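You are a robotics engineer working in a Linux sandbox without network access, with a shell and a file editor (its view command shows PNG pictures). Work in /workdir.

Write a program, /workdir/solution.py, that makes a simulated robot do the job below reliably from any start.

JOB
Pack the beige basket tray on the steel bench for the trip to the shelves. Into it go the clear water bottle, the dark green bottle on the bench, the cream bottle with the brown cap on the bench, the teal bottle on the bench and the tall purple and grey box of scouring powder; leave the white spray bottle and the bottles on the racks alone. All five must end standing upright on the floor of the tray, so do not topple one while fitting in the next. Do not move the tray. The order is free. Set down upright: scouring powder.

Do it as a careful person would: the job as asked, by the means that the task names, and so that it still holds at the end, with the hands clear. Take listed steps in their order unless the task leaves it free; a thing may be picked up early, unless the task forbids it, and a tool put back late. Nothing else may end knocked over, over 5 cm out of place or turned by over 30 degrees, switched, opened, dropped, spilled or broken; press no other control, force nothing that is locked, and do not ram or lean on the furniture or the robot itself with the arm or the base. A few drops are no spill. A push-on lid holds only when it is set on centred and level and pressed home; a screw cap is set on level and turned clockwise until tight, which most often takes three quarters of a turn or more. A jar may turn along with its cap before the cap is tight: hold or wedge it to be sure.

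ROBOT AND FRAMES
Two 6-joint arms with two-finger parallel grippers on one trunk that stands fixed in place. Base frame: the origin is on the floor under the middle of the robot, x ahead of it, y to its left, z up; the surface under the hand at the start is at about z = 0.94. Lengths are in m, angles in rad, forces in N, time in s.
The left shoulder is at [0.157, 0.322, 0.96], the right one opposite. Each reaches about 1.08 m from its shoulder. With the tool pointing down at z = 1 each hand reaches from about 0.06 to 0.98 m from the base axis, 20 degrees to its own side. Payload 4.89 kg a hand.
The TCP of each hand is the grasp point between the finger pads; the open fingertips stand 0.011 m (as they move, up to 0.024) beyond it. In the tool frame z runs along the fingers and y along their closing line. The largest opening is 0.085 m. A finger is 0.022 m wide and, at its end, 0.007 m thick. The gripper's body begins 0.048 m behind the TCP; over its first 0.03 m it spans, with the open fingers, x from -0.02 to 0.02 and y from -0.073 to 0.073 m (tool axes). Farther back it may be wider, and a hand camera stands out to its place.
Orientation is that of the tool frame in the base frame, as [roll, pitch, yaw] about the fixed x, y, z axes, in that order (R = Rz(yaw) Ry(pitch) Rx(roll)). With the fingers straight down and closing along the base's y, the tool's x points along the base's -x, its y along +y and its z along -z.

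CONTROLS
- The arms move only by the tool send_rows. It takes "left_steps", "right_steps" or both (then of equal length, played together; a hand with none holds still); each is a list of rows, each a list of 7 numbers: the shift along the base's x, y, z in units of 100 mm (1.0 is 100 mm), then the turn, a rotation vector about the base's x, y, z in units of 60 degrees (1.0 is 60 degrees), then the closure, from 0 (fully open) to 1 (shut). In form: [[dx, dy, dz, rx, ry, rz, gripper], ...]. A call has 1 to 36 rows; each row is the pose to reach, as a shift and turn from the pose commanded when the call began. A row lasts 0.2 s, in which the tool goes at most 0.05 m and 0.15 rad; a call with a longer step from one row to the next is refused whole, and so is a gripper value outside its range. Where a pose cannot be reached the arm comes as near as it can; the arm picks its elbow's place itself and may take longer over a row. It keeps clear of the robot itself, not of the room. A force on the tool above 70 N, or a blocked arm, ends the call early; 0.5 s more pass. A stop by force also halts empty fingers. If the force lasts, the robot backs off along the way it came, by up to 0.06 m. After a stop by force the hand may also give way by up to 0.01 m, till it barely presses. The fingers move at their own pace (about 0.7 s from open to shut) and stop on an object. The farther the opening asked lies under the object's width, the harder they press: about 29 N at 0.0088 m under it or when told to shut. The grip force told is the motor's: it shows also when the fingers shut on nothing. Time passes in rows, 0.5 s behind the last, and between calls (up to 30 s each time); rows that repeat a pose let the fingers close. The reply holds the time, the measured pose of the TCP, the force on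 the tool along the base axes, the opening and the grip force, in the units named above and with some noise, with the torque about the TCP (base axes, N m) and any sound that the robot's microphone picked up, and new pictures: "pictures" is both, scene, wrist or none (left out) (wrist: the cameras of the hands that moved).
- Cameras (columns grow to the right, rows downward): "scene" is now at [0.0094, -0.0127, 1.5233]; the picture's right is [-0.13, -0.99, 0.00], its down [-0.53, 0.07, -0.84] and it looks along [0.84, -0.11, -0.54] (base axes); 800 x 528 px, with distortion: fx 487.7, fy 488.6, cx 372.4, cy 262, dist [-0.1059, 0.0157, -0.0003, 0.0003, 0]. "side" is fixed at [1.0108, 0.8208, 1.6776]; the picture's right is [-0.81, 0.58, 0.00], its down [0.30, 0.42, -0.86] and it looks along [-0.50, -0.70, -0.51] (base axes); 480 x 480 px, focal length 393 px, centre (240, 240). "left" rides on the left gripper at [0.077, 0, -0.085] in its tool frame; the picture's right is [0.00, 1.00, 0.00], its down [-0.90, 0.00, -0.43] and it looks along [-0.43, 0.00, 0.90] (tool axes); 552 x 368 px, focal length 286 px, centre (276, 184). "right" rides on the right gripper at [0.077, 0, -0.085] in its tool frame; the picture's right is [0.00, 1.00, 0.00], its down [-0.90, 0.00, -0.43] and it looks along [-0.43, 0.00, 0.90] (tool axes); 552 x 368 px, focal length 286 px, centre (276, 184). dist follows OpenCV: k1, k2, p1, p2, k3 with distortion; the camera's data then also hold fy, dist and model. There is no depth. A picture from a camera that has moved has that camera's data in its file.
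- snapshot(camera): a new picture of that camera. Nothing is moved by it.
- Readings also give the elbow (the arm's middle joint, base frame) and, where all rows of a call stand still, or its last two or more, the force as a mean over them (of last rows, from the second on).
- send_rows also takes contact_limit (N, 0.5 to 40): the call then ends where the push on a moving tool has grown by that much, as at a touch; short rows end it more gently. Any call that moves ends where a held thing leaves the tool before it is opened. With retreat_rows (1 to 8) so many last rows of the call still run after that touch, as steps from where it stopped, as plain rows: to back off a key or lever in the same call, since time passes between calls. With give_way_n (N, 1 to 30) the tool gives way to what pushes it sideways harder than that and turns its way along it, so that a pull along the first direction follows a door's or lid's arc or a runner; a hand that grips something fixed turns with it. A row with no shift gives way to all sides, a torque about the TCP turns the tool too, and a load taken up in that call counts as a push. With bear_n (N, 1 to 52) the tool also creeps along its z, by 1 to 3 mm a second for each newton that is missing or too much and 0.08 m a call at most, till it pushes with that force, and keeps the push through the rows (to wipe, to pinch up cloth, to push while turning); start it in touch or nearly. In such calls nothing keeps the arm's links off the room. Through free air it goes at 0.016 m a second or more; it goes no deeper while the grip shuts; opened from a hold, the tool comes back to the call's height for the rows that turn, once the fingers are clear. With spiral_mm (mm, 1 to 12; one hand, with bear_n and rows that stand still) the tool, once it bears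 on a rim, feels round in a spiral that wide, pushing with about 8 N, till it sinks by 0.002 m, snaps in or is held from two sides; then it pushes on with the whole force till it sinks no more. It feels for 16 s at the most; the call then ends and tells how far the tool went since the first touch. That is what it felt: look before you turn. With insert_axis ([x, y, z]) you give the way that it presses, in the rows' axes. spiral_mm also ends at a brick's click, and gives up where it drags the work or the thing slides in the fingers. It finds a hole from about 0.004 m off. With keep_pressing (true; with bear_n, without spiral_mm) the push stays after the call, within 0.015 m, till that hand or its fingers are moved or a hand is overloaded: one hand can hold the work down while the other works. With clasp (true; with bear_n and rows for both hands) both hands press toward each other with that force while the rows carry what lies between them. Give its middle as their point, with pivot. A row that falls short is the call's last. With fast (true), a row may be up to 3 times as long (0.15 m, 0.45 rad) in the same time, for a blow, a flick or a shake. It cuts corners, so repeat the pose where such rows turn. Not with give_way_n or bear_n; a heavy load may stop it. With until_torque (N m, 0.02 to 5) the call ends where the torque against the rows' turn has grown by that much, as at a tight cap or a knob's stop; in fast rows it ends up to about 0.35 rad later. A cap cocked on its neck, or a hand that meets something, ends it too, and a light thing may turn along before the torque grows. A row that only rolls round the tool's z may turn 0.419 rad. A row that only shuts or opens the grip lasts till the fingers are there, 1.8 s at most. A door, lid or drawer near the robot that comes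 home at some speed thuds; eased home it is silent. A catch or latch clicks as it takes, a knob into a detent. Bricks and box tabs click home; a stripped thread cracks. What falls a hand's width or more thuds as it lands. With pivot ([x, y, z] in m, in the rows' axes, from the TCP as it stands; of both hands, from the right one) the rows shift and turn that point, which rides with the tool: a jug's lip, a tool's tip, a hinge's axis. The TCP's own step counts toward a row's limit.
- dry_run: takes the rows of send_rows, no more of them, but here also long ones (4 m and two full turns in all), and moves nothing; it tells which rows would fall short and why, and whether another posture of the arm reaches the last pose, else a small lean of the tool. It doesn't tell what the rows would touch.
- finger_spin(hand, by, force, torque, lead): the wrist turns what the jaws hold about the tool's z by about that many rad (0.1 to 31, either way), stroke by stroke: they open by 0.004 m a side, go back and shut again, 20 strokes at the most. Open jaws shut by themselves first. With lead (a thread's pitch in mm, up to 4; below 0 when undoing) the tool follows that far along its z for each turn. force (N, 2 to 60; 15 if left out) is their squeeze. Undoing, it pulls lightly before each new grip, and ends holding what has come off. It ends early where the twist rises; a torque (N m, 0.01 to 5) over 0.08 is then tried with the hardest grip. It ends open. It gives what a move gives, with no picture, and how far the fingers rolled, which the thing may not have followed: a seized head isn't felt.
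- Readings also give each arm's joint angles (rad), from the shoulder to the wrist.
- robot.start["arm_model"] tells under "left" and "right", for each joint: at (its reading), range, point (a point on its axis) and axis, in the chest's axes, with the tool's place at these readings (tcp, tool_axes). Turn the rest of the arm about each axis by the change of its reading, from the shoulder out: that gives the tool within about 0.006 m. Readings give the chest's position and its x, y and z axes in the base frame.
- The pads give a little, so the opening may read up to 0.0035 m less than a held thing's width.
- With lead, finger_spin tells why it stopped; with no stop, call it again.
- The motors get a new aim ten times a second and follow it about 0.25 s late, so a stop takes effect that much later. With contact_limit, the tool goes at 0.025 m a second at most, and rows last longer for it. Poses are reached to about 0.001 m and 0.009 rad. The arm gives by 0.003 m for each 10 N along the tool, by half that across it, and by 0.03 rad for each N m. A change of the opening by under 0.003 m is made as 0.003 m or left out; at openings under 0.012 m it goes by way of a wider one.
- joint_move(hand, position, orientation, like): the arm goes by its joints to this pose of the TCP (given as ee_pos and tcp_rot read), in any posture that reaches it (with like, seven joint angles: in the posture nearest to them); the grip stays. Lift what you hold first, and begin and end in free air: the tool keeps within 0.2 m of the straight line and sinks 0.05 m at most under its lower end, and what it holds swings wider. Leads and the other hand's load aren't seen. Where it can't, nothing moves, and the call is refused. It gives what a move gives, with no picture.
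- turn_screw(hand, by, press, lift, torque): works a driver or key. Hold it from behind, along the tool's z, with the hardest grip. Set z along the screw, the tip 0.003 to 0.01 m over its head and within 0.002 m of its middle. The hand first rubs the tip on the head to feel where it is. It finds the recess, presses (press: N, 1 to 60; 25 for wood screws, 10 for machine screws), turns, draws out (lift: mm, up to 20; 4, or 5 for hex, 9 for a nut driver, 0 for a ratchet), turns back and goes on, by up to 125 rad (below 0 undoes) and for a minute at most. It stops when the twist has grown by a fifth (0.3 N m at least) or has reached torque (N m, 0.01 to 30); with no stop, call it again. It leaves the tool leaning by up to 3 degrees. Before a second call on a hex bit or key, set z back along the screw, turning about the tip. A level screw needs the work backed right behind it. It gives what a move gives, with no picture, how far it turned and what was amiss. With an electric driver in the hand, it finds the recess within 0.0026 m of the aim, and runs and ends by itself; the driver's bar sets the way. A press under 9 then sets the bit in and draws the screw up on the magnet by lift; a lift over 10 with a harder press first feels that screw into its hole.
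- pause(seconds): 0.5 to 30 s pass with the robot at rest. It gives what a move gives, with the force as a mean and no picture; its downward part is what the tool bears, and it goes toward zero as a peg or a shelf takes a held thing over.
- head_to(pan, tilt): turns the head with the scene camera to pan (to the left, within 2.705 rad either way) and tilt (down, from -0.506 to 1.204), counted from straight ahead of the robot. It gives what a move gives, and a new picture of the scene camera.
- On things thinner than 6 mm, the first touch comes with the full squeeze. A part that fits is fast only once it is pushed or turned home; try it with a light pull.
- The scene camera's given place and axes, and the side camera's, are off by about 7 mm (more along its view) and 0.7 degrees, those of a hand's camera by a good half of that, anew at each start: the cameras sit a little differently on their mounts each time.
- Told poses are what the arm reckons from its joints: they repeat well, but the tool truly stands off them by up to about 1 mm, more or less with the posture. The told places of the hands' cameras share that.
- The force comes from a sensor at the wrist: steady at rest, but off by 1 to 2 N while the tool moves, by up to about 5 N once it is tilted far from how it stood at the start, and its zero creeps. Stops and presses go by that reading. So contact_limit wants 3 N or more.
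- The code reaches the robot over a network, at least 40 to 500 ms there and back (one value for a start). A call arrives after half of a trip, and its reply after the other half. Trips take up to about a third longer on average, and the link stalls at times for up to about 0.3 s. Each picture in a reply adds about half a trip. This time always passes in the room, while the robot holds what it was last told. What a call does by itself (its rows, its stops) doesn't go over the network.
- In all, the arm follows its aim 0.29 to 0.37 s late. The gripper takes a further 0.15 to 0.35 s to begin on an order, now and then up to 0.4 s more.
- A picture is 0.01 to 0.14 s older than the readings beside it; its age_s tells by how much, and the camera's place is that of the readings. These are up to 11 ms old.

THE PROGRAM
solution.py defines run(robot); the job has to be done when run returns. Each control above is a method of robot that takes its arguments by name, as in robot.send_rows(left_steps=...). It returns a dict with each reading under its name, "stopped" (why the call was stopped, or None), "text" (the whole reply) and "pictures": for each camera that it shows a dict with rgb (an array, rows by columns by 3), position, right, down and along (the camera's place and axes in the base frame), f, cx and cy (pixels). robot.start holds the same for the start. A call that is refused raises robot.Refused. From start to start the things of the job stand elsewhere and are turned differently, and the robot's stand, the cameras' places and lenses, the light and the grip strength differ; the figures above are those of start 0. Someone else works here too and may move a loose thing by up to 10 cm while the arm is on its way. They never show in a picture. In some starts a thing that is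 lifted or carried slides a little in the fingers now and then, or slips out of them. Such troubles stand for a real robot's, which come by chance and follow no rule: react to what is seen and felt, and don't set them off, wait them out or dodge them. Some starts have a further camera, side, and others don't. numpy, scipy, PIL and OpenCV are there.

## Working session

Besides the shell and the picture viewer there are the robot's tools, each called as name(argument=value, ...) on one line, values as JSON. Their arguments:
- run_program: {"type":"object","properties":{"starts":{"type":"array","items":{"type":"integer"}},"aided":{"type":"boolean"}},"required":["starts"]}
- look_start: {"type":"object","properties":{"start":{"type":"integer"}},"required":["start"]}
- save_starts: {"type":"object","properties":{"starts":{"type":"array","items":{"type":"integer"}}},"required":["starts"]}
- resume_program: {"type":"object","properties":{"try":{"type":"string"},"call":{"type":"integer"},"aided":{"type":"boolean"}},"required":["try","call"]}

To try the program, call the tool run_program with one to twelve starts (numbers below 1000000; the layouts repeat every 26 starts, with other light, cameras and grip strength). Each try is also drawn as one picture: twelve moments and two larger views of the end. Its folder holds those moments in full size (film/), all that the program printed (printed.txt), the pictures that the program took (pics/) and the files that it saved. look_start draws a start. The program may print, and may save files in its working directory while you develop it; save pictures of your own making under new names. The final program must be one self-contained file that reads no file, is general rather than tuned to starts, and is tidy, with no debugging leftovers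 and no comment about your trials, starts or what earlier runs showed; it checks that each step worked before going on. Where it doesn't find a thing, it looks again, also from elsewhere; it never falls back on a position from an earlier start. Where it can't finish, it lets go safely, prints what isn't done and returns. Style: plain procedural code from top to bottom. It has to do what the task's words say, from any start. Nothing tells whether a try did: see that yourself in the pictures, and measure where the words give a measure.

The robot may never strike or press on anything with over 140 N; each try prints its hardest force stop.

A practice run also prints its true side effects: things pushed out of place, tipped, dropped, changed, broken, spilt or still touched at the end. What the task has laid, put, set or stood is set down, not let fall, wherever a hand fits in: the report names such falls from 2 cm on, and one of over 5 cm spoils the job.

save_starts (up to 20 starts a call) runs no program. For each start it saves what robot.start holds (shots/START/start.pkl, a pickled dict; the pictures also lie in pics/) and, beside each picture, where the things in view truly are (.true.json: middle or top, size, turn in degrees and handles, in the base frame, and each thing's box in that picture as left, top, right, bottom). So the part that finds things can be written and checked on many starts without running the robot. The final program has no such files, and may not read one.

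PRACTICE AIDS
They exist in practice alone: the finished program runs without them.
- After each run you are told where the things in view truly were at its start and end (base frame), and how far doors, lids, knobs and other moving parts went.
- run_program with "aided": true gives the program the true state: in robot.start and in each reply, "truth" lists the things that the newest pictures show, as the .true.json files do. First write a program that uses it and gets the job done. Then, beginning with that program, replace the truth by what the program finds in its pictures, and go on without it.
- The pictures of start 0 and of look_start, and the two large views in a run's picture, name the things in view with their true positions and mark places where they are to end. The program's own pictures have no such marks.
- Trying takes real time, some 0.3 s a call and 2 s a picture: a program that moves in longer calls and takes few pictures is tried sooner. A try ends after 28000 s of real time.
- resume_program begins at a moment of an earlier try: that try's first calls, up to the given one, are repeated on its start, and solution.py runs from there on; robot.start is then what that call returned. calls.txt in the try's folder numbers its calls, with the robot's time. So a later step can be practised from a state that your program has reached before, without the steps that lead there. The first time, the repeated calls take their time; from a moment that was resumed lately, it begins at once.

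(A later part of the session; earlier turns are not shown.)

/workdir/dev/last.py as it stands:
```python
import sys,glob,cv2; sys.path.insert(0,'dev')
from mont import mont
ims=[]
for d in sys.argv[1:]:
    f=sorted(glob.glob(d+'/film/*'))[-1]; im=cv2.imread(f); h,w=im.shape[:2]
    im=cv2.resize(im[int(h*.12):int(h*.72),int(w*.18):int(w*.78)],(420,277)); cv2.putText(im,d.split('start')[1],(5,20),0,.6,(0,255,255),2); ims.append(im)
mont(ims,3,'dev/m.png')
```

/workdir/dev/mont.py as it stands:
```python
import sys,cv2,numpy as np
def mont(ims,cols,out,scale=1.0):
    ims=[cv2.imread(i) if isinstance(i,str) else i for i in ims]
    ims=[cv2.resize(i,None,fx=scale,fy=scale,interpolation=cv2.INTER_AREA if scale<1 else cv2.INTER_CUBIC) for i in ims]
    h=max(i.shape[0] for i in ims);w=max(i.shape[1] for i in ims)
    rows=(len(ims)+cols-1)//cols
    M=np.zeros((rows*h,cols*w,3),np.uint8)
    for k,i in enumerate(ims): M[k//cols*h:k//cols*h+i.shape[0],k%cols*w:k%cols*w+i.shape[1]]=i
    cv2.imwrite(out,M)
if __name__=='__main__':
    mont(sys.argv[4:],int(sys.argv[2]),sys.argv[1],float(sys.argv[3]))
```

View /workdir/dev/m.png

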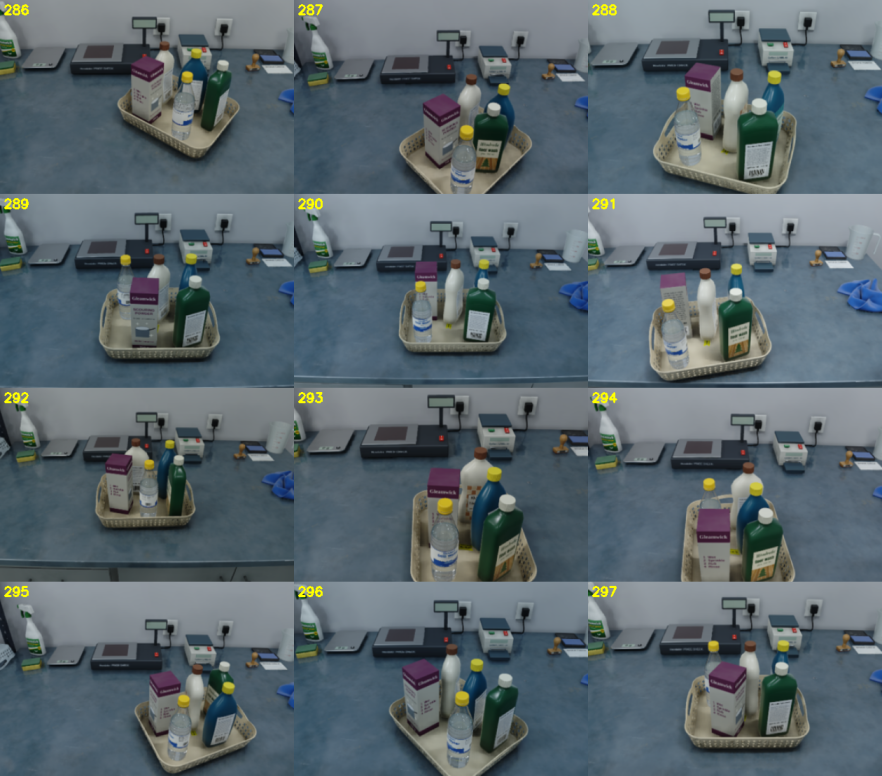

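run_program(starts=[298,299,300,301,302,303,304,305,306,307,308,309])

```text
start 298: the program ran to its end; ended at 278 s after 106 calls; force stops 0; side effects: none; picture: runs/048_start298/film.png
truly, at the start (base frame, m): scouring powder box middle [0.905, 0.403, 1.04], turned 7.0 degrees; beige tray top [0.619, -0.144, 0.943], turned 135.0 degrees; tile cleaner bottle middle [0.935, 0.117, 1.051], turned 123.0 degrees; toilet cleaner bottle middle [0.749, -0.5, 1.051], turned 20.0 degrees; floor cleaner bottle middle [0.467, -0.475, 1.051], turned 22.0 degrees; water bottle middle [0.586, 0.398, 1.046], turned 116.0 degrees; lid middle [0.586, 0.398, 1.15], turned 116.0 degrees; bottle cap middle [0.467, -0.475, 1.156], turned 22.0 degrees; basket tray middle [0.619, -0.144, 0.978], turned 135.0 degrees
truly, at the end (base frame, m): scouring powder box middle [0.625, -0.064, 1.043], turned -42.0 degrees; beige tray top [0.619, -0.144, 0.943], turned 135.0 degrees; tile cleaner bottle middle [0.723, -0.149, 1.054], turned 148.0 degrees; toilet cleaner bottle middle [0.66, -0.251, 1.054], turned 47.0 degrees; floor cleaner bottle middle [0.586, -0.188, 1.054], turned 54.0 degrees; water bottle middle [0.501, -0.122, 1.049], turned 113.0 degrees; bottle cap middle [0.66, -0.251, 1.159], turned 47.0 degrees; bottle cap middle [0.586, -0.188, 1.159], turned 54.0 degrees
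truly, parts that move: price checker switch turns from 8 (shut) to -8 (open) degrees: 8 at the start, 8 to 8 on the way, 8 at the end; print key slides from 0 (shut) to 3 (open) mm: -0 at the start, -0 to -0 on the way, -0 at the end; top drawer unit drawer slides from 0 (shut) to 465 (open) mm: 0 at the start, 0 to 0 on the way, 0 at the end
All five things stand upright in the tray.

start 299: the program ran to its end; ended at 320 s after 106 calls; force stops 0; side effects: none; picture: runs/048_start299/film.png
truly, at the start (base frame, m): scouring powder box middle [0.694, 0.266, 1.04], turned -13.0 degrees; beige tray top [0.506, -0.008, 0.943], turned -175.0 degrees; tile cleaner bottle middle [0.884, 0.106, 1.051], turned -129.0 degrees; toilet cleaner bottle middle [0.861, -0.31, 1.051], turned -12.0 degrees; floor cleaner bottle middle [0.479, -0.273, 1.051], turned -68.0 degrees; water bottle middle [0.501, 0.248, 1.046], turned -91.0 degrees; lid middle [0.501, 0.248, 1.15], turned -91.0 degrees; bottle cap middle [0.479, -0.273, 1.156], turned -68.0 degrees; basket tray middle [0.506, -0.008, 0.978], turned -175.0 degrees; bottle cap middle [0.884, 0.106, 1.156], turned -129.0 degrees
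truly, at the end (base frame, m): scouring powder box middle [0.525, 0.048, 1.043], turned -22.0 degrees; beige tray top [0.506, -0.008, 0.943], turned -175.0 degrees; tile cleaner bottle middle [0.612, -0.021, 1.054], turned -87.0 degrees; toilet cleaner bottle middle [0.515, -0.076, 1.054], turned -27.0 degrees; floor cleaner bottle middle [0.407, -0.074, 1.054], turned -84.0 degrees; water bottle middle [0.404, 0.054, 1.049], turned -91.0 degrees
truly, parts that move: price checker switch turns from 8 (shut) to -8 (open) degrees: 8 at the start, 8 to 8 on the way, 8 at the end; print key slides from 0 (shut) to 3 (open) mm: -0 at the start, -0 to -0 on the way, -0 at the end; printer switch turns from 8 (shut) to -8 (open) degrees: 8 at the start, 8 to 8 on the way, 8 at the end; top drawer unit drawer slides from 0 (shut) to 465 (open) mm: 0 at the start, 0 to 0 on the way, 0 at the end; printer lid turns from 0 (shut) to 100 (open) degrees: -0 at the start, -0 to -0 on the way, -0 at the end
All five things stand upright in the tray.

start 300: the program ran to its end; ended at 295 s after 106 calls; force stops 0; side effects: none; picture: runs/048_start300/film.png
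truly, at the start (base frame, m): scouring powder box middle [0.756, 0.476, 1.04], turned -166.0 degrees; beige tray top [0.607, -0.007, 0.943], turned 62.0 degrees; tile cleaner bottle middle [0.928, 0.12, 1.051], turned 11.0 degrees; toilet cleaner bottle middle [0.772, -0.474, 1.051], turned -3.0 degrees; floor cleaner bottle middle [0.632, -0.428, 1.051], turned 80.0 degrees; water bottle middle [0.595, 0.299, 1.046], turned 2.0 degrees; bottle cap middle [0.632, -0.428, 1.156], turned 80.0 degrees; lid middle [0.595, 0.299, 1.15], turned 2.0 degrees; bottle cap middle [0.772, -0.474, 1.156], turned -3.0 degrees; basket tray middle [0.607, -0.007, 0.978], turned 62.0 degrees
truly, at the end (base frame, m): scouring powder box middle [0.659, 0.071, 1.043], turned 153.0 degrees; beige tray top [0.607, -0.007, 0.943], turned 62.0 degrees; tile cleaner bottle middle [0.678, -0.035, 1.054], turned 52.0 degrees; toilet cleaner bottle middle [0.618, -0.12, 1.054], turned -58.0 degrees; floor cleaner bottle middle [0.508, -0.075, 1.054], turned 147.0 degrees; water bottle middle [0.544, 0.019, 1.049], turned -20.0 degrees
truly, parts that move: price checker switch turns from 8 (shut) to -8 (open) degrees: 8 at the start, 8 to 8 on the way, 8 at the end; print key slides from 0 (shut) to 3 (open) mm: -0 at the start, -0 to -0 on the way, -0 at the end; printer switch turns from 8 (shut) to -8 (open) degrees: 8 at the start, 8 to 8 on the way, 8 at the end; kitchen scale tare button slides from 0 (shut) to 2 (open) mm: -0 at the start, -0 to -0 on the way, -0 at the end; top drawer unit drawer slides from 0 (shut) to 465 (open) mm: 0 at the start, 0 to 0 on the way, 0 at the end
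All five things stand upright in the tray.

start 301: the program ran to its end; ended at 283 s after 106 calls; force stops 0; side effects: none; picture: runs/048_start301/film.png
truly, at the start (base frame, m): scouring powder box middle [0.782, 0.41, 1.04], turned 75.0 degrees; beige tray top [0.541, 0.135, 0.943], turned 100.0 degrees; tile cleaner bottle middle [0.848, 0.043, 1.051], turned -37.0 degrees; toilet cleaner bottle middle [0.674, -0.293, 1.051], turned -74.0 degrees; floor cleaner bottle middle [0.425, -0.349, 1.051], turned -30.0 degrees; water bottle middle [0.489, 0.482, 1.046], turned -148.0 degrees; lid middle [0.489, 0.482, 1.15], turned -148.0 degrees; bottle cap middle [0.425, -0.349, 1.156], turned -30.0 degrees; bottle cap middle [0.674, -0.293, 1.156], turned -74.0 degrees; basket tray middle [0.541, 0.135, 0.978], turned 100.0 degrees
truly, at the end (base frame, m): scouring powder box middle [0.586, 0.236, 1.043], turned 7.0 degrees; beige tray top [0.541, 0.135, 0.943], turned 100.0 degrees; tile cleaner bottle middle [0.588, 0.129, 1.054], turned -7.0 degrees; toilet cleaner bottle middle [0.484, 0.042, 1.054], turned -85.0 degrees; floor cleaner bottle middle [0.611, 0.037, 1.054], turned 8.0 degrees; water bottle middle [0.46, 0.217, 1.049], turned -152.0 degrees; lid middle [0.46, 0.217, 1.153], turned -152.0 degrees
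truly, parts that move: price checker switch turns from 8 (shut) to -8 (open) degrees: 8 at the start, 8 to 8 on the way, 8 at the end; print key slides from 0 (shut) to 3 (open) mm: -0 at the start, -0 to -0 on the way, -0 at the end; printer switch turns from 8 (shut) to -8 (open) degrees: 8 at the start, 8 to 8 on the way, 8 at the end; printer lid turns from 0 (shut) to 100 (open) degrees: -0 at the start, -0 to -0 on the way, -0 at the end; kitchen scale tare button slides from 0 (shut) to 2 (open) mm: -0 at the start, -0 to -0 on the way, -0 at the end; top drawer unit drawer slides from 0 (shut) to 465 (open) mm: 0 at the start, 0 to 0 on the way, 0 at the end
All five things stand upright in the tray.

start 302: the program ran to its end; ended at 306 s after 106 calls; force stops 0; side effects: none; picture: runs/048_start302/film.png
truly, at the start (base frame, m): scouring powder box middle [0.844, 0.432, 1.04], turned -98.0 degrees; beige tray top [0.5, -0.046, 0.943], turned -1.0 degrees; tile cleaner bottle middle [0.796, -0.025, 1.051], turned 7.0 degrees; toilet cleaner bottle middle [0.775, -0.203, 1.051], turned -34.0 degrees; floor cleaner bottle middle [0.607, -0.284, 1.051], turned 150.0 degrees; water bottle middle [0.627, 0.489, 1.046], turned -69.0 degrees; bottle cap middle [0.607, -0.284, 1.156], turned 150.0 degrees; lid middle [0.627, 0.489, 1.15], turned -69.0 degrees; basket tray middle [0.5, -0.046, 0.978], turned -1.0 degrees; bottle cap middle [0.775, -0.203, 1.156], turned -34.0 degrees; bottle cap middle [0.796, -0.025, 1.156], turned 7.0 degrees
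truly, at the end (base frame, m): scouring powder box middle [0.505, 0.016, 1.043], turned -98.0 degrees; beige tray top [0.5, -0.046, 0.943], turned -1.0 degrees; tile cleaner bottle middle [0.608, -0.002, 1.054], turned 83.0 degrees; toilet cleaner bottle middle [0.579, -0.116, 1.054], turned -12.0 degrees; floor cleaner bottle middle [0.415, -0.109, 1.054], turned 151.0 degrees; water bottle middle [0.396, 0.031, 1.049], turned -95.0 degrees
truly, parts that move: price checker switch turns from 8 (shut) to -8 (open) degrees: 8 at the start, 8 to 8 on the way, 8 at the end; print key slides from 0 (shut) to 3 (open) mm: -0 at the start, -0 to -0 on the way, -0 at the end; printer switch turns from 8 (shut) to -8 (open) degrees: 8 at the start, 8 to 8 on the way, 8 at the end; top drawer unit drawer slides from 0 (shut) to 465 (open) mm: 0 at the start, 0 to 0 on the way, 0 at the end; printer lid turns from 0 (shut) to 100 (open) degrees: -0 at the start, -0 to -0 on the way, -0 at the end
All five things stand upright in the tray.

start 303: the program ran to its end; ended at 263 s after 106 calls; force stops 0; side effects: none; picture: runs/048_start303/film.png
truly, at the start (base frame, m): scouring powder box middle [0.952, 0.285, 1.04], turned 107.0 degrees; beige tray top [0.623, -0.053, 0.943], turned 178.0 degrees; tile cleaner bottle middle [0.932, -0.113, 1.051], turned 12.0 degrees; toilet cleaner bottle middle [0.908, -0.344, 1.051], turned 137.0 degrees; floor cleaner bottle middle [0.492, -0.5, 1.051], turned -49.0 degrees; water bottle middle [0.572, 0.487, 1.046], turned 118.0 degrees; bottle cap middle [0.492, -0.5, 1.156], turned -49.0 degrees; lid middle [0.572, 0.487, 1.15], turned 118.0 degrees; basket tray middle [0.623, -0.053,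 0.978], turned 178.0 degrees; bottle cap middle [0.908, -0.344, 1.156], turned 137.0 degrees
truly, at the end (base frame, m): scouring powder box middle [0.638, 0.008, 1.043], turned 84.0 degrees; beige tray top [0.623, -0.053, 0.943], turned 178.0 degrees; tile cleaner bottle middle [0.729, -0.072, 1.054], turned 84.0 degrees; toilet cleaner bottle middle [0.625, -0.12, 1.054], turned 150.0 degrees; floor cleaner bottle middle [0.517, -0.105, 1.054], turned -92.0 degrees; water bottle middle [0.528, 0.02, 1.049], turned 92.0 degrees
truly, parts that move: print key slides from 0 (shut) to 3 (open) mm: -0 at the start, -0 to -0 on the way, -0 at the end; printer switch turns from 8 (shut) to -8 (open) degrees: 8 at the start, 8 to 8 on the way, 8 at the end; price checker switch turns from 8 (shut) to -8 (open) degrees: 8 at the start, 8 to 8 on the way, 8 at the end; printer lid turns from 0 (shut) to 100 (open) degrees: -0 at the start, -0 to -0 on the way, -0 at the end; kitchen scale tare button slides from 0 (shut) to 2 (open) mm: -0 at the start, -0 to -0 on the way, -0 at the end; top drawer unit drawer slides from 0 (shut) to 465 (open) mm: 0 at the start, 0 to 0 on the way, 0 at the end
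All five things stand upright in the tray.

start 304: the program ran to its end; ended at 289 s after 106 calls; force stops 0; side effects: none; picture: runs/048_start304/film.png
truly, at the start (base frame, m): scouring powder box middle [0.619, 0.227, 1.04], turned -105.0 degrees; beige tray top [0.489, -0.059, 0.943], turned 95.0 degrees; tile cleaner bottle middle [0.785, -0.139, 1.051], turned -120.0 degrees; toilet cleaner bottle middle [0.91, -0.514, 1.051], turned 20.0 degrees; floor cleaner bottle middle [0.477, -0.349, 1.051], turned 30.0 degrees; water bottle middle [0.483, 0.36, 1.046], turned 42.0 degrees; bottle cap middle [0.477, -0.349, 1.156], turned 30.0 degrees; lid middle [0.483, 0.36, 1.15], turned 42.0 degrees; basket tray middle [0.489, -0.059, 0.978], turned 95.0 degrees; bottle cap middle [0.785, -0.139, 1.156], turned -120.0 degrees
truly, at the end (base frame, m): scouring powder box middle [0.54, 0.038, 1.043], turned -178.0 degrees; beige tray top [0.489, -0.059, 0.943], turned 95.0 degrees; tile cleaner bottle middle [0.536, -0.065, 1.054], turned 174.0 degrees; toilet cleaner bottle middle [0.551, -0.158, 1.054], turned 4.0 degrees; floor cleaner bottle middle [0.428, -0.146, 1.054], turned 86.0 degrees; water bottle middle [0.415, 0.033, 1.049], turned 39.0 degrees; bottle cap middle [0.428, -0.146, 1.159], turned 86.0 degrees
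truly, parts that move: price checker switch turns from 8 (shut) to -8 (open) degrees: 8 at the start, 8 to 8 on the way, 8 at the end; print key slides from 0 (shut) to 3 (open) mm: -0 at the start, -0 to -0 on the way, -0 at the end; printer switch turns from 8 (shut) to -8 (open) degrees: 8 at the start, 8 to 8 on the way, 8 at the end; top drawer unit drawer slides from 0 (shut) to 465 (open) mm: 0 at the start, 0 to 0 on the way, 0 at the end; printer lid turns from 0 (shut) to 100 (open) degrees: -0 at the start, -0 to -0 on the way, -0 at the end
All five things stand upright in the tray.

start 305: the program ran to its end; ended at 306 s after 107 calls; force stops 0; side effects: none; picture: runs/048_start305/film.png
truly, at the start (base frame, m): scouring powder box middle [0.605, 0.477, 1.04], turned -171.0 degrees; beige tray top [0.591, 0.019, 0.943], turned -167.0 degrees; tile cleaner bottle middle [0.885, -0.133, 1.051], turned -39.0 degrees; toilet cleaner bottle middle [0.468, -0.275, 1.051], turned 112.0 degrees; floor cleaner bottle middle [0.661, -0.447, 1.051], turned 167.0 degrees; water bottle middle [0.521, 0.286, 1.046], turned -28.0 degrees; bottle cap middle [0.468, -0.275, 1.156], turned 112.0 degrees; lid middle [0.521, 0.286, 1.15], turned -28.0 degrees; bottle cap middle [0.661, -0.447, 1.156], turned 167.0 degrees; basket tray middle [0.591, 0.019, 0.978], turned -167.0 degrees
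truly, at the end (base frame, m): scouring powder box middle [0.606, 0.084, 1.043], turned -170.0 degrees; beige tray top [0.591, 0.019, 0.943], turned -167.0 degrees; tile cleaner bottle middle [0.701, -0.001, 1.054], turned -76.0 degrees; toilet cleaner bottle middle [0.499, -0.055, 1.054], turned 92.0 degrees; floor cleaner bottle middle [0.606, -0.038, 1.054], turned 132.0 degrees; water bottle middle [0.48, 0.065, 1.049], turned -32.0 degrees
truly, parts that move: print key slides from 0 (shut) to 3 (open) mm: -0 at the start, -0 to -0 on the way, -0 at the end; printer switch turns from 8 (shut) to -8 (open) degrees: 8 at the start, 8 to 8 on the way, 8 at the end; price checker switch turns from 8 (shut) to -8 (open) degrees: 8 at the start, 8 to 8 on the way, 8 at the end; printer lid turns from 0 (shut) to 100 (open) degrees: -0 at the start, -0 to -0 on the way, -0 at the end; top drawer unit drawer slides from 0 (shut) to 465 (open) mm: 0 at the start, 0 to 0 on the way, 0 at the end
All five things stand upright in the tray.

start 306: the program ran to its end; ended at 282 s after 106 calls; force stops 0; side effects: none; picture: runs/048_start306/film.png
truly, at the start (base frame, m): scouring powder box middle [0.577, 0.327, 1.04], turned 57.0 degrees; beige tray top [0.586, 0.055, 0.943], turned 5.0 degrees; tile cleaner bottle middle [0.916, -0.056, 1.051], turned 52.0 degrees; toilet cleaner bottle middle [0.767, -0.271, 1.051], turned -53.0 degrees; floor cleaner bottle middle [0.46, -0.513, 1.051], turned -35.0 degrees; water bottle middle [0.442, 0.38, 1.046], turned -168.0 degrees; bottle cap middle [0.46, -0.513, 1.156], turned -35.0 degrees; bottle cap middle [0.767, -0.271, 1.156], turned -53.0 degrees; lid middle [0.442, 0.38,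 1.15], turned -168.0 degrees; basket tray middle [0.586, 0.055, 0.978], turned 5.0 degrees
truly, at the end (base frame, m): scouring powder box middle [0.616, 0.112, 1.043], turned 65.0 degrees; beige tray top [0.586, 0.055, 0.943], turned 5.0 degrees; tile cleaner bottle middle [0.695, 0.013, 1.054], turned 93.0 degrees; toilet cleaner bottle middle [0.584, -0.002, 1.054], turned -55.0 degrees; floor cleaner bottle middle [0.487, -0.012, 1.054], turned -77.0 degrees; water bottle middle [0.49, 0.114, 1.049], turned -173.0 degrees
truly, parts that move: price checker switch turns from 8 (shut) to -8 (open) degrees: 8 at the start, 8 to 8 on the way, 8 at the end; print key slides from 0 (shut) to 3 (open) mm: -0 at the start, -0 to -0 on the way, -0 at the end; printer switch turns from 8 (shut) to -8 (open) degrees: 8 at the start, 8 to 8 on the way, 8 at the end; printer lid turns from 0 (shut) to 100 (open) degrees: -0 at the start, -0 to -0 on the way, -0 at the end; top drawer unit drawer slides from 0 (shut) to 465 (open) mm: 0 at the start, 0 to 0 on the way, 0 at the end
All five things stand upright in the tray.

start 307: the program ran to its end; ended at 267 s after 106 calls; force stops 0; side effects: none; picture: runs/048_start307/film.png
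truly, at the start (base frame, m): scouring powder box middle [0.741, 0.319, 1.04], turned -119.0 degrees; beige tray top [0.602, -0.15, 0.943], turned -76.0 degrees; tile cleaner bottle middle [0.897, 0.04, 1.051], turned -36.0 degrees; toilet cleaner bottle middle [0.856, -0.383, 1.051], turned 151.0 degrees; floor cleaner bottle middle [0.444, -0.445, 1.051], turned 110.0 degrees; water bottle middle [0.568, 0.22, 1.046], turned 99.0 degrees; bottle cap middle [0.444, -0.445, 1.156], turned 110.0 degrees; lid middle [0.568, 0.22, 1.15], turned 99.0 degrees; basket tray middle [0.602, -0.15, 0.978], turned -76.0 degrees; bottle cap middle [0.856, -0.383, 1.156], turned 151.0 degrees
truly, at the end (base frame, m): scouring powder box middle [0.64, -0.049, 1.043], turned -166.0 degrees; beige tray top [0.602, -0.15, 0.943], turned -76.0 degrees; tile cleaner bottle middle [0.684, -0.168, 1.054], turned -65.0 degrees; toilet cleaner bottle middle [0.616, -0.255, 1.054], turned -163.0 degrees; floor cleaner bottle middle [0.536, -0.182, 1.054], turned 88.0 degrees; water bottle middle [0.513, -0.07, 1.049], turned 96.0 degrees; bottle cap middle [0.616, -0.255, 1.159], turned -163.0 degrees; bottle cap middle [0.536, -0.181, 1.159], turned 88.0 degrees
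truly, parts that move: price checker switch turns from 8 (shut) to -8 (open) degrees: 8 at the start, 8 to 8 on the way, 8 at the end; print key slides from 0 (shut) to 3 (open) mm: -0 at the start, -0 to -0 on the way, -0 at the end; kitchen scale tare button slides from 0 (shut) to 2 (open) mm: -0 at the start, -0 to -0 on the way, -0 at the end; top drawer unit drawer slides from 0 (shut) to 465 (open) mm: 0 at the start, 0 to 0 on the way, 0 at the end; printer switch turns from 8 (shut) to -8 (open) degrees: 8 at the start, 8 to 8 on the way, 8 at the end; printer lid turns from 0 (shut) to 100 (open) degrees: -0 at the start, -0 to -0 on the way, -0 at the end
All five things stand upright in the tray.

start 308: the program ran to its end; ended at 272 s after 109 calls; force stops 0; side effects: none; picture: runs/048_start308/film.png
truly, at the start (base frame, m): scouring powder box middle [0.877, 0.283, 1.04], turned -85.0 degrees; beige tray top [0.606, 0.006, 0.943], turned 7.0 degrees; tile cleaner bottle middle [0.952, 0.051, 1.051], turned 180.0 degrees; toilet cleaner bottle middle [0.812, -0.499, 1.051], turned -64.0 degrees; floor cleaner bottle middle [0.666, -0.488, 1.051], turned -62.0 degrees; water bottle middle [0.737, 0.365, 1.046], turned -60.0 degrees; bottle cap middle [0.666, -0.488, 1.156], turned -62.0 degrees; bottle cap middle [0.812, -0.499, 1.156], turned -64.0 degrees; basket tray middle [0.606, 0.006, 0.978], turned 7.0 degrees
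truly, at the end (base frame, m): scouring powder box middle [0.659, 0.072, 1.043], turned -76.0 degrees; beige tray top [0.606, 0.006, 0.943], turned 7.0 degrees; tile cleaner bottle middle [0.712, -0.028, 1.054], turned 93.0 degrees; toilet cleaner bottle middle [0.606, -0.049, 1.054], turned -65.0 degrees; floor cleaner bottle middle [0.507, -0.068, 1.054], turned -79.0 degrees; water bottle middle [0.502, 0.058, 1.049], turned -63.0 degrees
truly, parts that move: price checker switch turns from 8 (shut) to -8 (open) degrees: 8 at the start, 8 to 8 on the way, 8 at the end; print key slides from 0 (shut) to 3 (open) mm: -0 at the start, -0 to -0 on the way, -0 at the end; printer switch turns from 8 (shut) to -8 (open) degrees: 8 at the start, 8 to 8 on the way, 8 at the end; kitchen scale tare button slides from 0 (shut) to 2 (open) mm: -0 at the start, -0 to -0 on the way, -0 at the end; top drawer unit drawer slides from 0 (shut) to 465 (open) mm: 0 at the start, 0 to 0 on the way, 0 at the end
All five things stand upright in the tray.

start 309: the program ran to its end; ended at 274 s after 106 calls; force stops 0; side effects: none; picture: runs/048_start309/film.png
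truly, at the start (base frame, m): scouring powder box middle [0.91, 0.406, 1.04], turned -27.0 degrees; beige tray top [0.541, 0.106, 0.943], turned 63.0 degrees; tile cleaner bottle middle [0.861, -0.115, 1.051], turned -5.0 degrees; toilet cleaner bottle middle [0.651, -0.248, 1.051], turned -170.0 degrees; floor cleaner bottle middle [0.515, -0.437, 1.051], turned 20.0 degrees; water bottle middle [0.42, 0.487, 1.046], turned 31.0 degrees; lid middle [0.42, 0.487, 1.15], turned 31.0 degrees; bottle cap middle [0.651, -0.248, 1.156], turned -170.0 degrees; basket tray middle [0.541, 0.106, 0.978], turned 63.0 degrees; bottle cap middle [0.515, -0.437, 1.156], turned 20.0 degrees
truly, at the end (base frame, m): scouring powder box middle [0.639, 0.158, 1.043], turned -119.0 degrees; beige tray top [0.541, 0.106, 0.943], turned 63.0 degrees; tile cleaner bottle middle [0.563, 0.082, 1.054], turned -34.0 degrees; toilet cleaner bottle middle [0.544, -0.013, 1.054], turned 139.0 degrees; floor cleaner bottle middle [0.435, 0.06, 1.054], turned 76.0 degrees; water bottle middle [0.529, 0.218, 1.049], turned 28.0 degrees; lid middle [0.529, 0.218, 1.153], turned 28.0 degrees
truly, parts that move: printer switch turns from 8 (shut) to -8 (open) degrees: 8 at the start, 8 to 8 on the way, 8 at the end; print key slides from 0 (shut) to 3 (open) mm: -0 at the start, -0 to -0 on the way, -0 at the end; printer lid turns from 0 (shut) to 100 (open) degrees: -0 at the start, -0 to -0 on the way, -0 at the end; price checker switch turns from 8 (shut) to -8 (open) degrees: 8 at the start, 8 to 8 on the way, 8 at the end; kitchen scale tare button slides from 0 (shut) to 2 (open) mm: -0 at the start, -0 to -0 on the way, -0 at the end
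All five things stand upright in the tray.
```

run_program(starts=[310,311])

```text
start 310: the program ran to its end; ended at 291 s after 106 calls; force stops 0; side effects: none; picture: runs/049_start310/film.png
truly, at the start (base frame, m): scouring powder box middle [0.659, 0.314, 1.04], turned 131.0 degrees; beige tray top [0.616, 0.02, 0.943], turned -70.0 degrees; tile cleaner bottle middle [0.949, 0.001, 1.051], turned -170.0 degrees; toilet cleaner bottle middle [0.889, -0.404, 1.051], turned 63.0 degrees; floor cleaner bottle middle [0.617, -0.359, 1.051], turned 81.0 degrees; water bottle middle [0.556, 0.503, 1.046], turned -146.0 degrees; lid middle [0.556, 0.503, 1.15], turned -146.0 degrees; bottle cap middle [0.617, -0.359, 1.156], turned 81.0 degrees; basket tray middle [0.616, 0.02, 0.978], turned -70.0 degrees
truly, at the end (base frame, m): scouring powder box middle [0.642, 0.127, 1.043], turned 109.0 degrees; beige tray top [0.616, 0.02, 0.943], turned -70.0 degrees; tile cleaner bottle middle [0.665, 0.024, 1.054], turned -174.0 degrees; toilet cleaner bottle middle [0.703, -0.061, 1.054], turned 17.0 degrees; floor cleaner bottle middle [0.582, -0.082, 1.054], turned 98.0 degrees; water bottle middle [0.522, 0.088, 1.049], turned -150.0 degrees
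truly, parts that move: price checker switch turns from 8 (shut) to -8 (open) degrees: 8 at the start, 8 to 8 on the way, 8 at the end; print key slides from 0 (shut) to 3 (open) mm: -0 at the start, -0 to -0 on the way, -0 at the end; printer switch turns from 8 (shut) to -8 (open) degrees: 8 at the start, 8 to 8 on the way, 8 at the end; printer lid turns from 0 (shut) to 100 (open) degrees: -0 at the start, -0 to -0 on the way, -0 at the end; top drawer unit drawer slides from 0 (shut) to 465 (open) mm: 0 at the start, 0 to 0 on the way, 0 at the end
All five things stand upright in the tray.

start 311: the program ran to its end; ended at 304 s after 106 calls; force stops 0; side effects: none; picture: runs/049_start311/film.png
truly, at the start (base frame, m): scouring powder box middle [0.766, 0.321, 1.04], turned -134.0 degrees; beige tray top [0.605, 0.027, 0.943], turned -73.0 degrees; tile cleaner bottle middle [0.939, 0.039, 1.051], turned -72.0 degrees; toilet cleaner bottle middle [0.545, -0.483, 1.051], turned -39.0 degrees; floor cleaner bottle middle [0.421, -0.37, 1.051], turned 54.0 degrees; water bottle middle [0.58, 0.345, 1.046], turned 180.0 degrees; bottle cap middle [0.421, -0.37, 1.156], turned 54.0 degrees; lid middle [0.58, 0.345, 1.15], turned 179.0 degrees; bottle cap middle [0.545, -0.483, 1.156], turned -39.0 degrees
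truly, at the end (base frame, m): scouring powder box middle [0.638, 0.131, 1.043], turned -163.0 degrees; beige tray top [0.605, 0.027, 0.943], turned -73.0 degrees; tile cleaner bottle middle [0.661, 0.029, 1.054], turned 180.0 degrees; toilet cleaner bottle middle [0.546, -0.028, 1.054], turned -70.0 degrees; floor cleaner bottle middle [0.661, -0.071, 1.054], turned 15.0 degrees; water bottle middle [0.511, 0.101, 1.049], turned 176.0 degrees
truly, parts that move: price checker switch turns from 8 (shut) to -8 (open) degrees: 8 at the start, 8 to 8 on the way, 8 at the end; print key slides from 0 (shut) to 3 (open) mm: -0 at the start, -0 to -0 on the way, -0 at the end; printer switch turns from 8 (shut) to -8 (open) degrees: 8 at the start, 8 to 8 on the way, 8 at the end; kitchen scale tare button slides from 0 (shut) to 2 (open) mm: -0 at the start, -0 to -0 on the way, -0 at the end; top drawer unit drawer slides from 0 (shut) to 465 (open) mm: 0 at the start, 0 to 0 on the way, 0 at the end
All five things stand upright in the tray.
```

```bash
cd /workdir && python3 dev/last.py runs/048_start* runs/049_start* && python3 -c "
import cv2; im=cv2.imread('dev/m.png'); cv2.imwrite('dev/m.png',cv2.resize(im,None,fx=.6,fy=.6,interpolation=cv2.INTER_AREA))"; md5sum solution.py runs/047_start286/solution.py runs/049_start311/solution.py; cat runs/04[789]_start*/printed.txt | sort | uniq -c
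```

```text
80e6b366c21e7bd5db33e45c9987d02f  solution.py
80e6b366c21e7bd5db33e45c9987d02f  runs/047_start286/solution.py
80e6b366c21e7bd5db33e45c9987d02f  runs/049_start311/solution.py
     26 All five things stand upright in the tray.
```

View /workdir/dev/m.png

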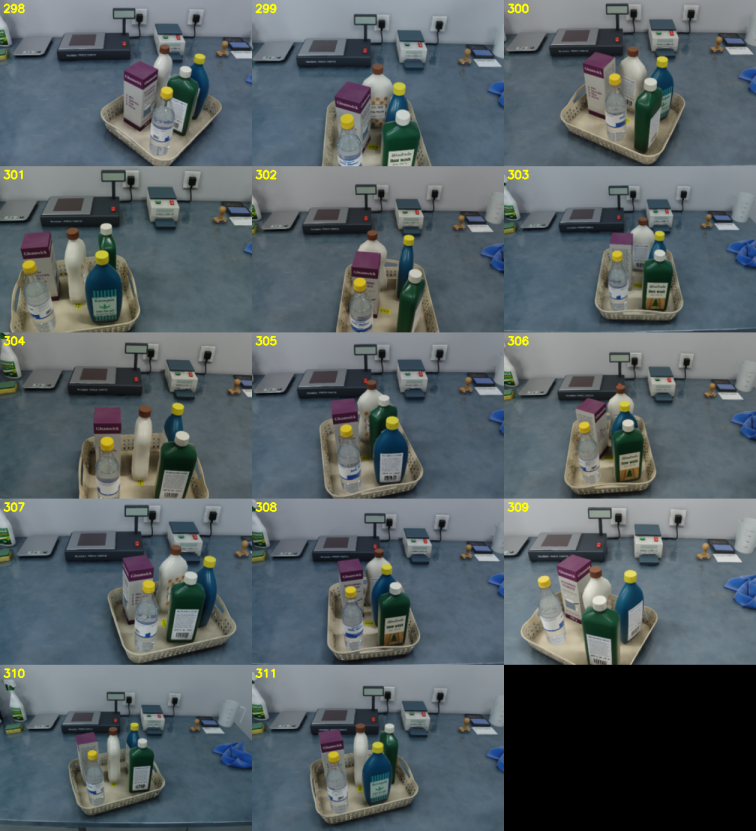

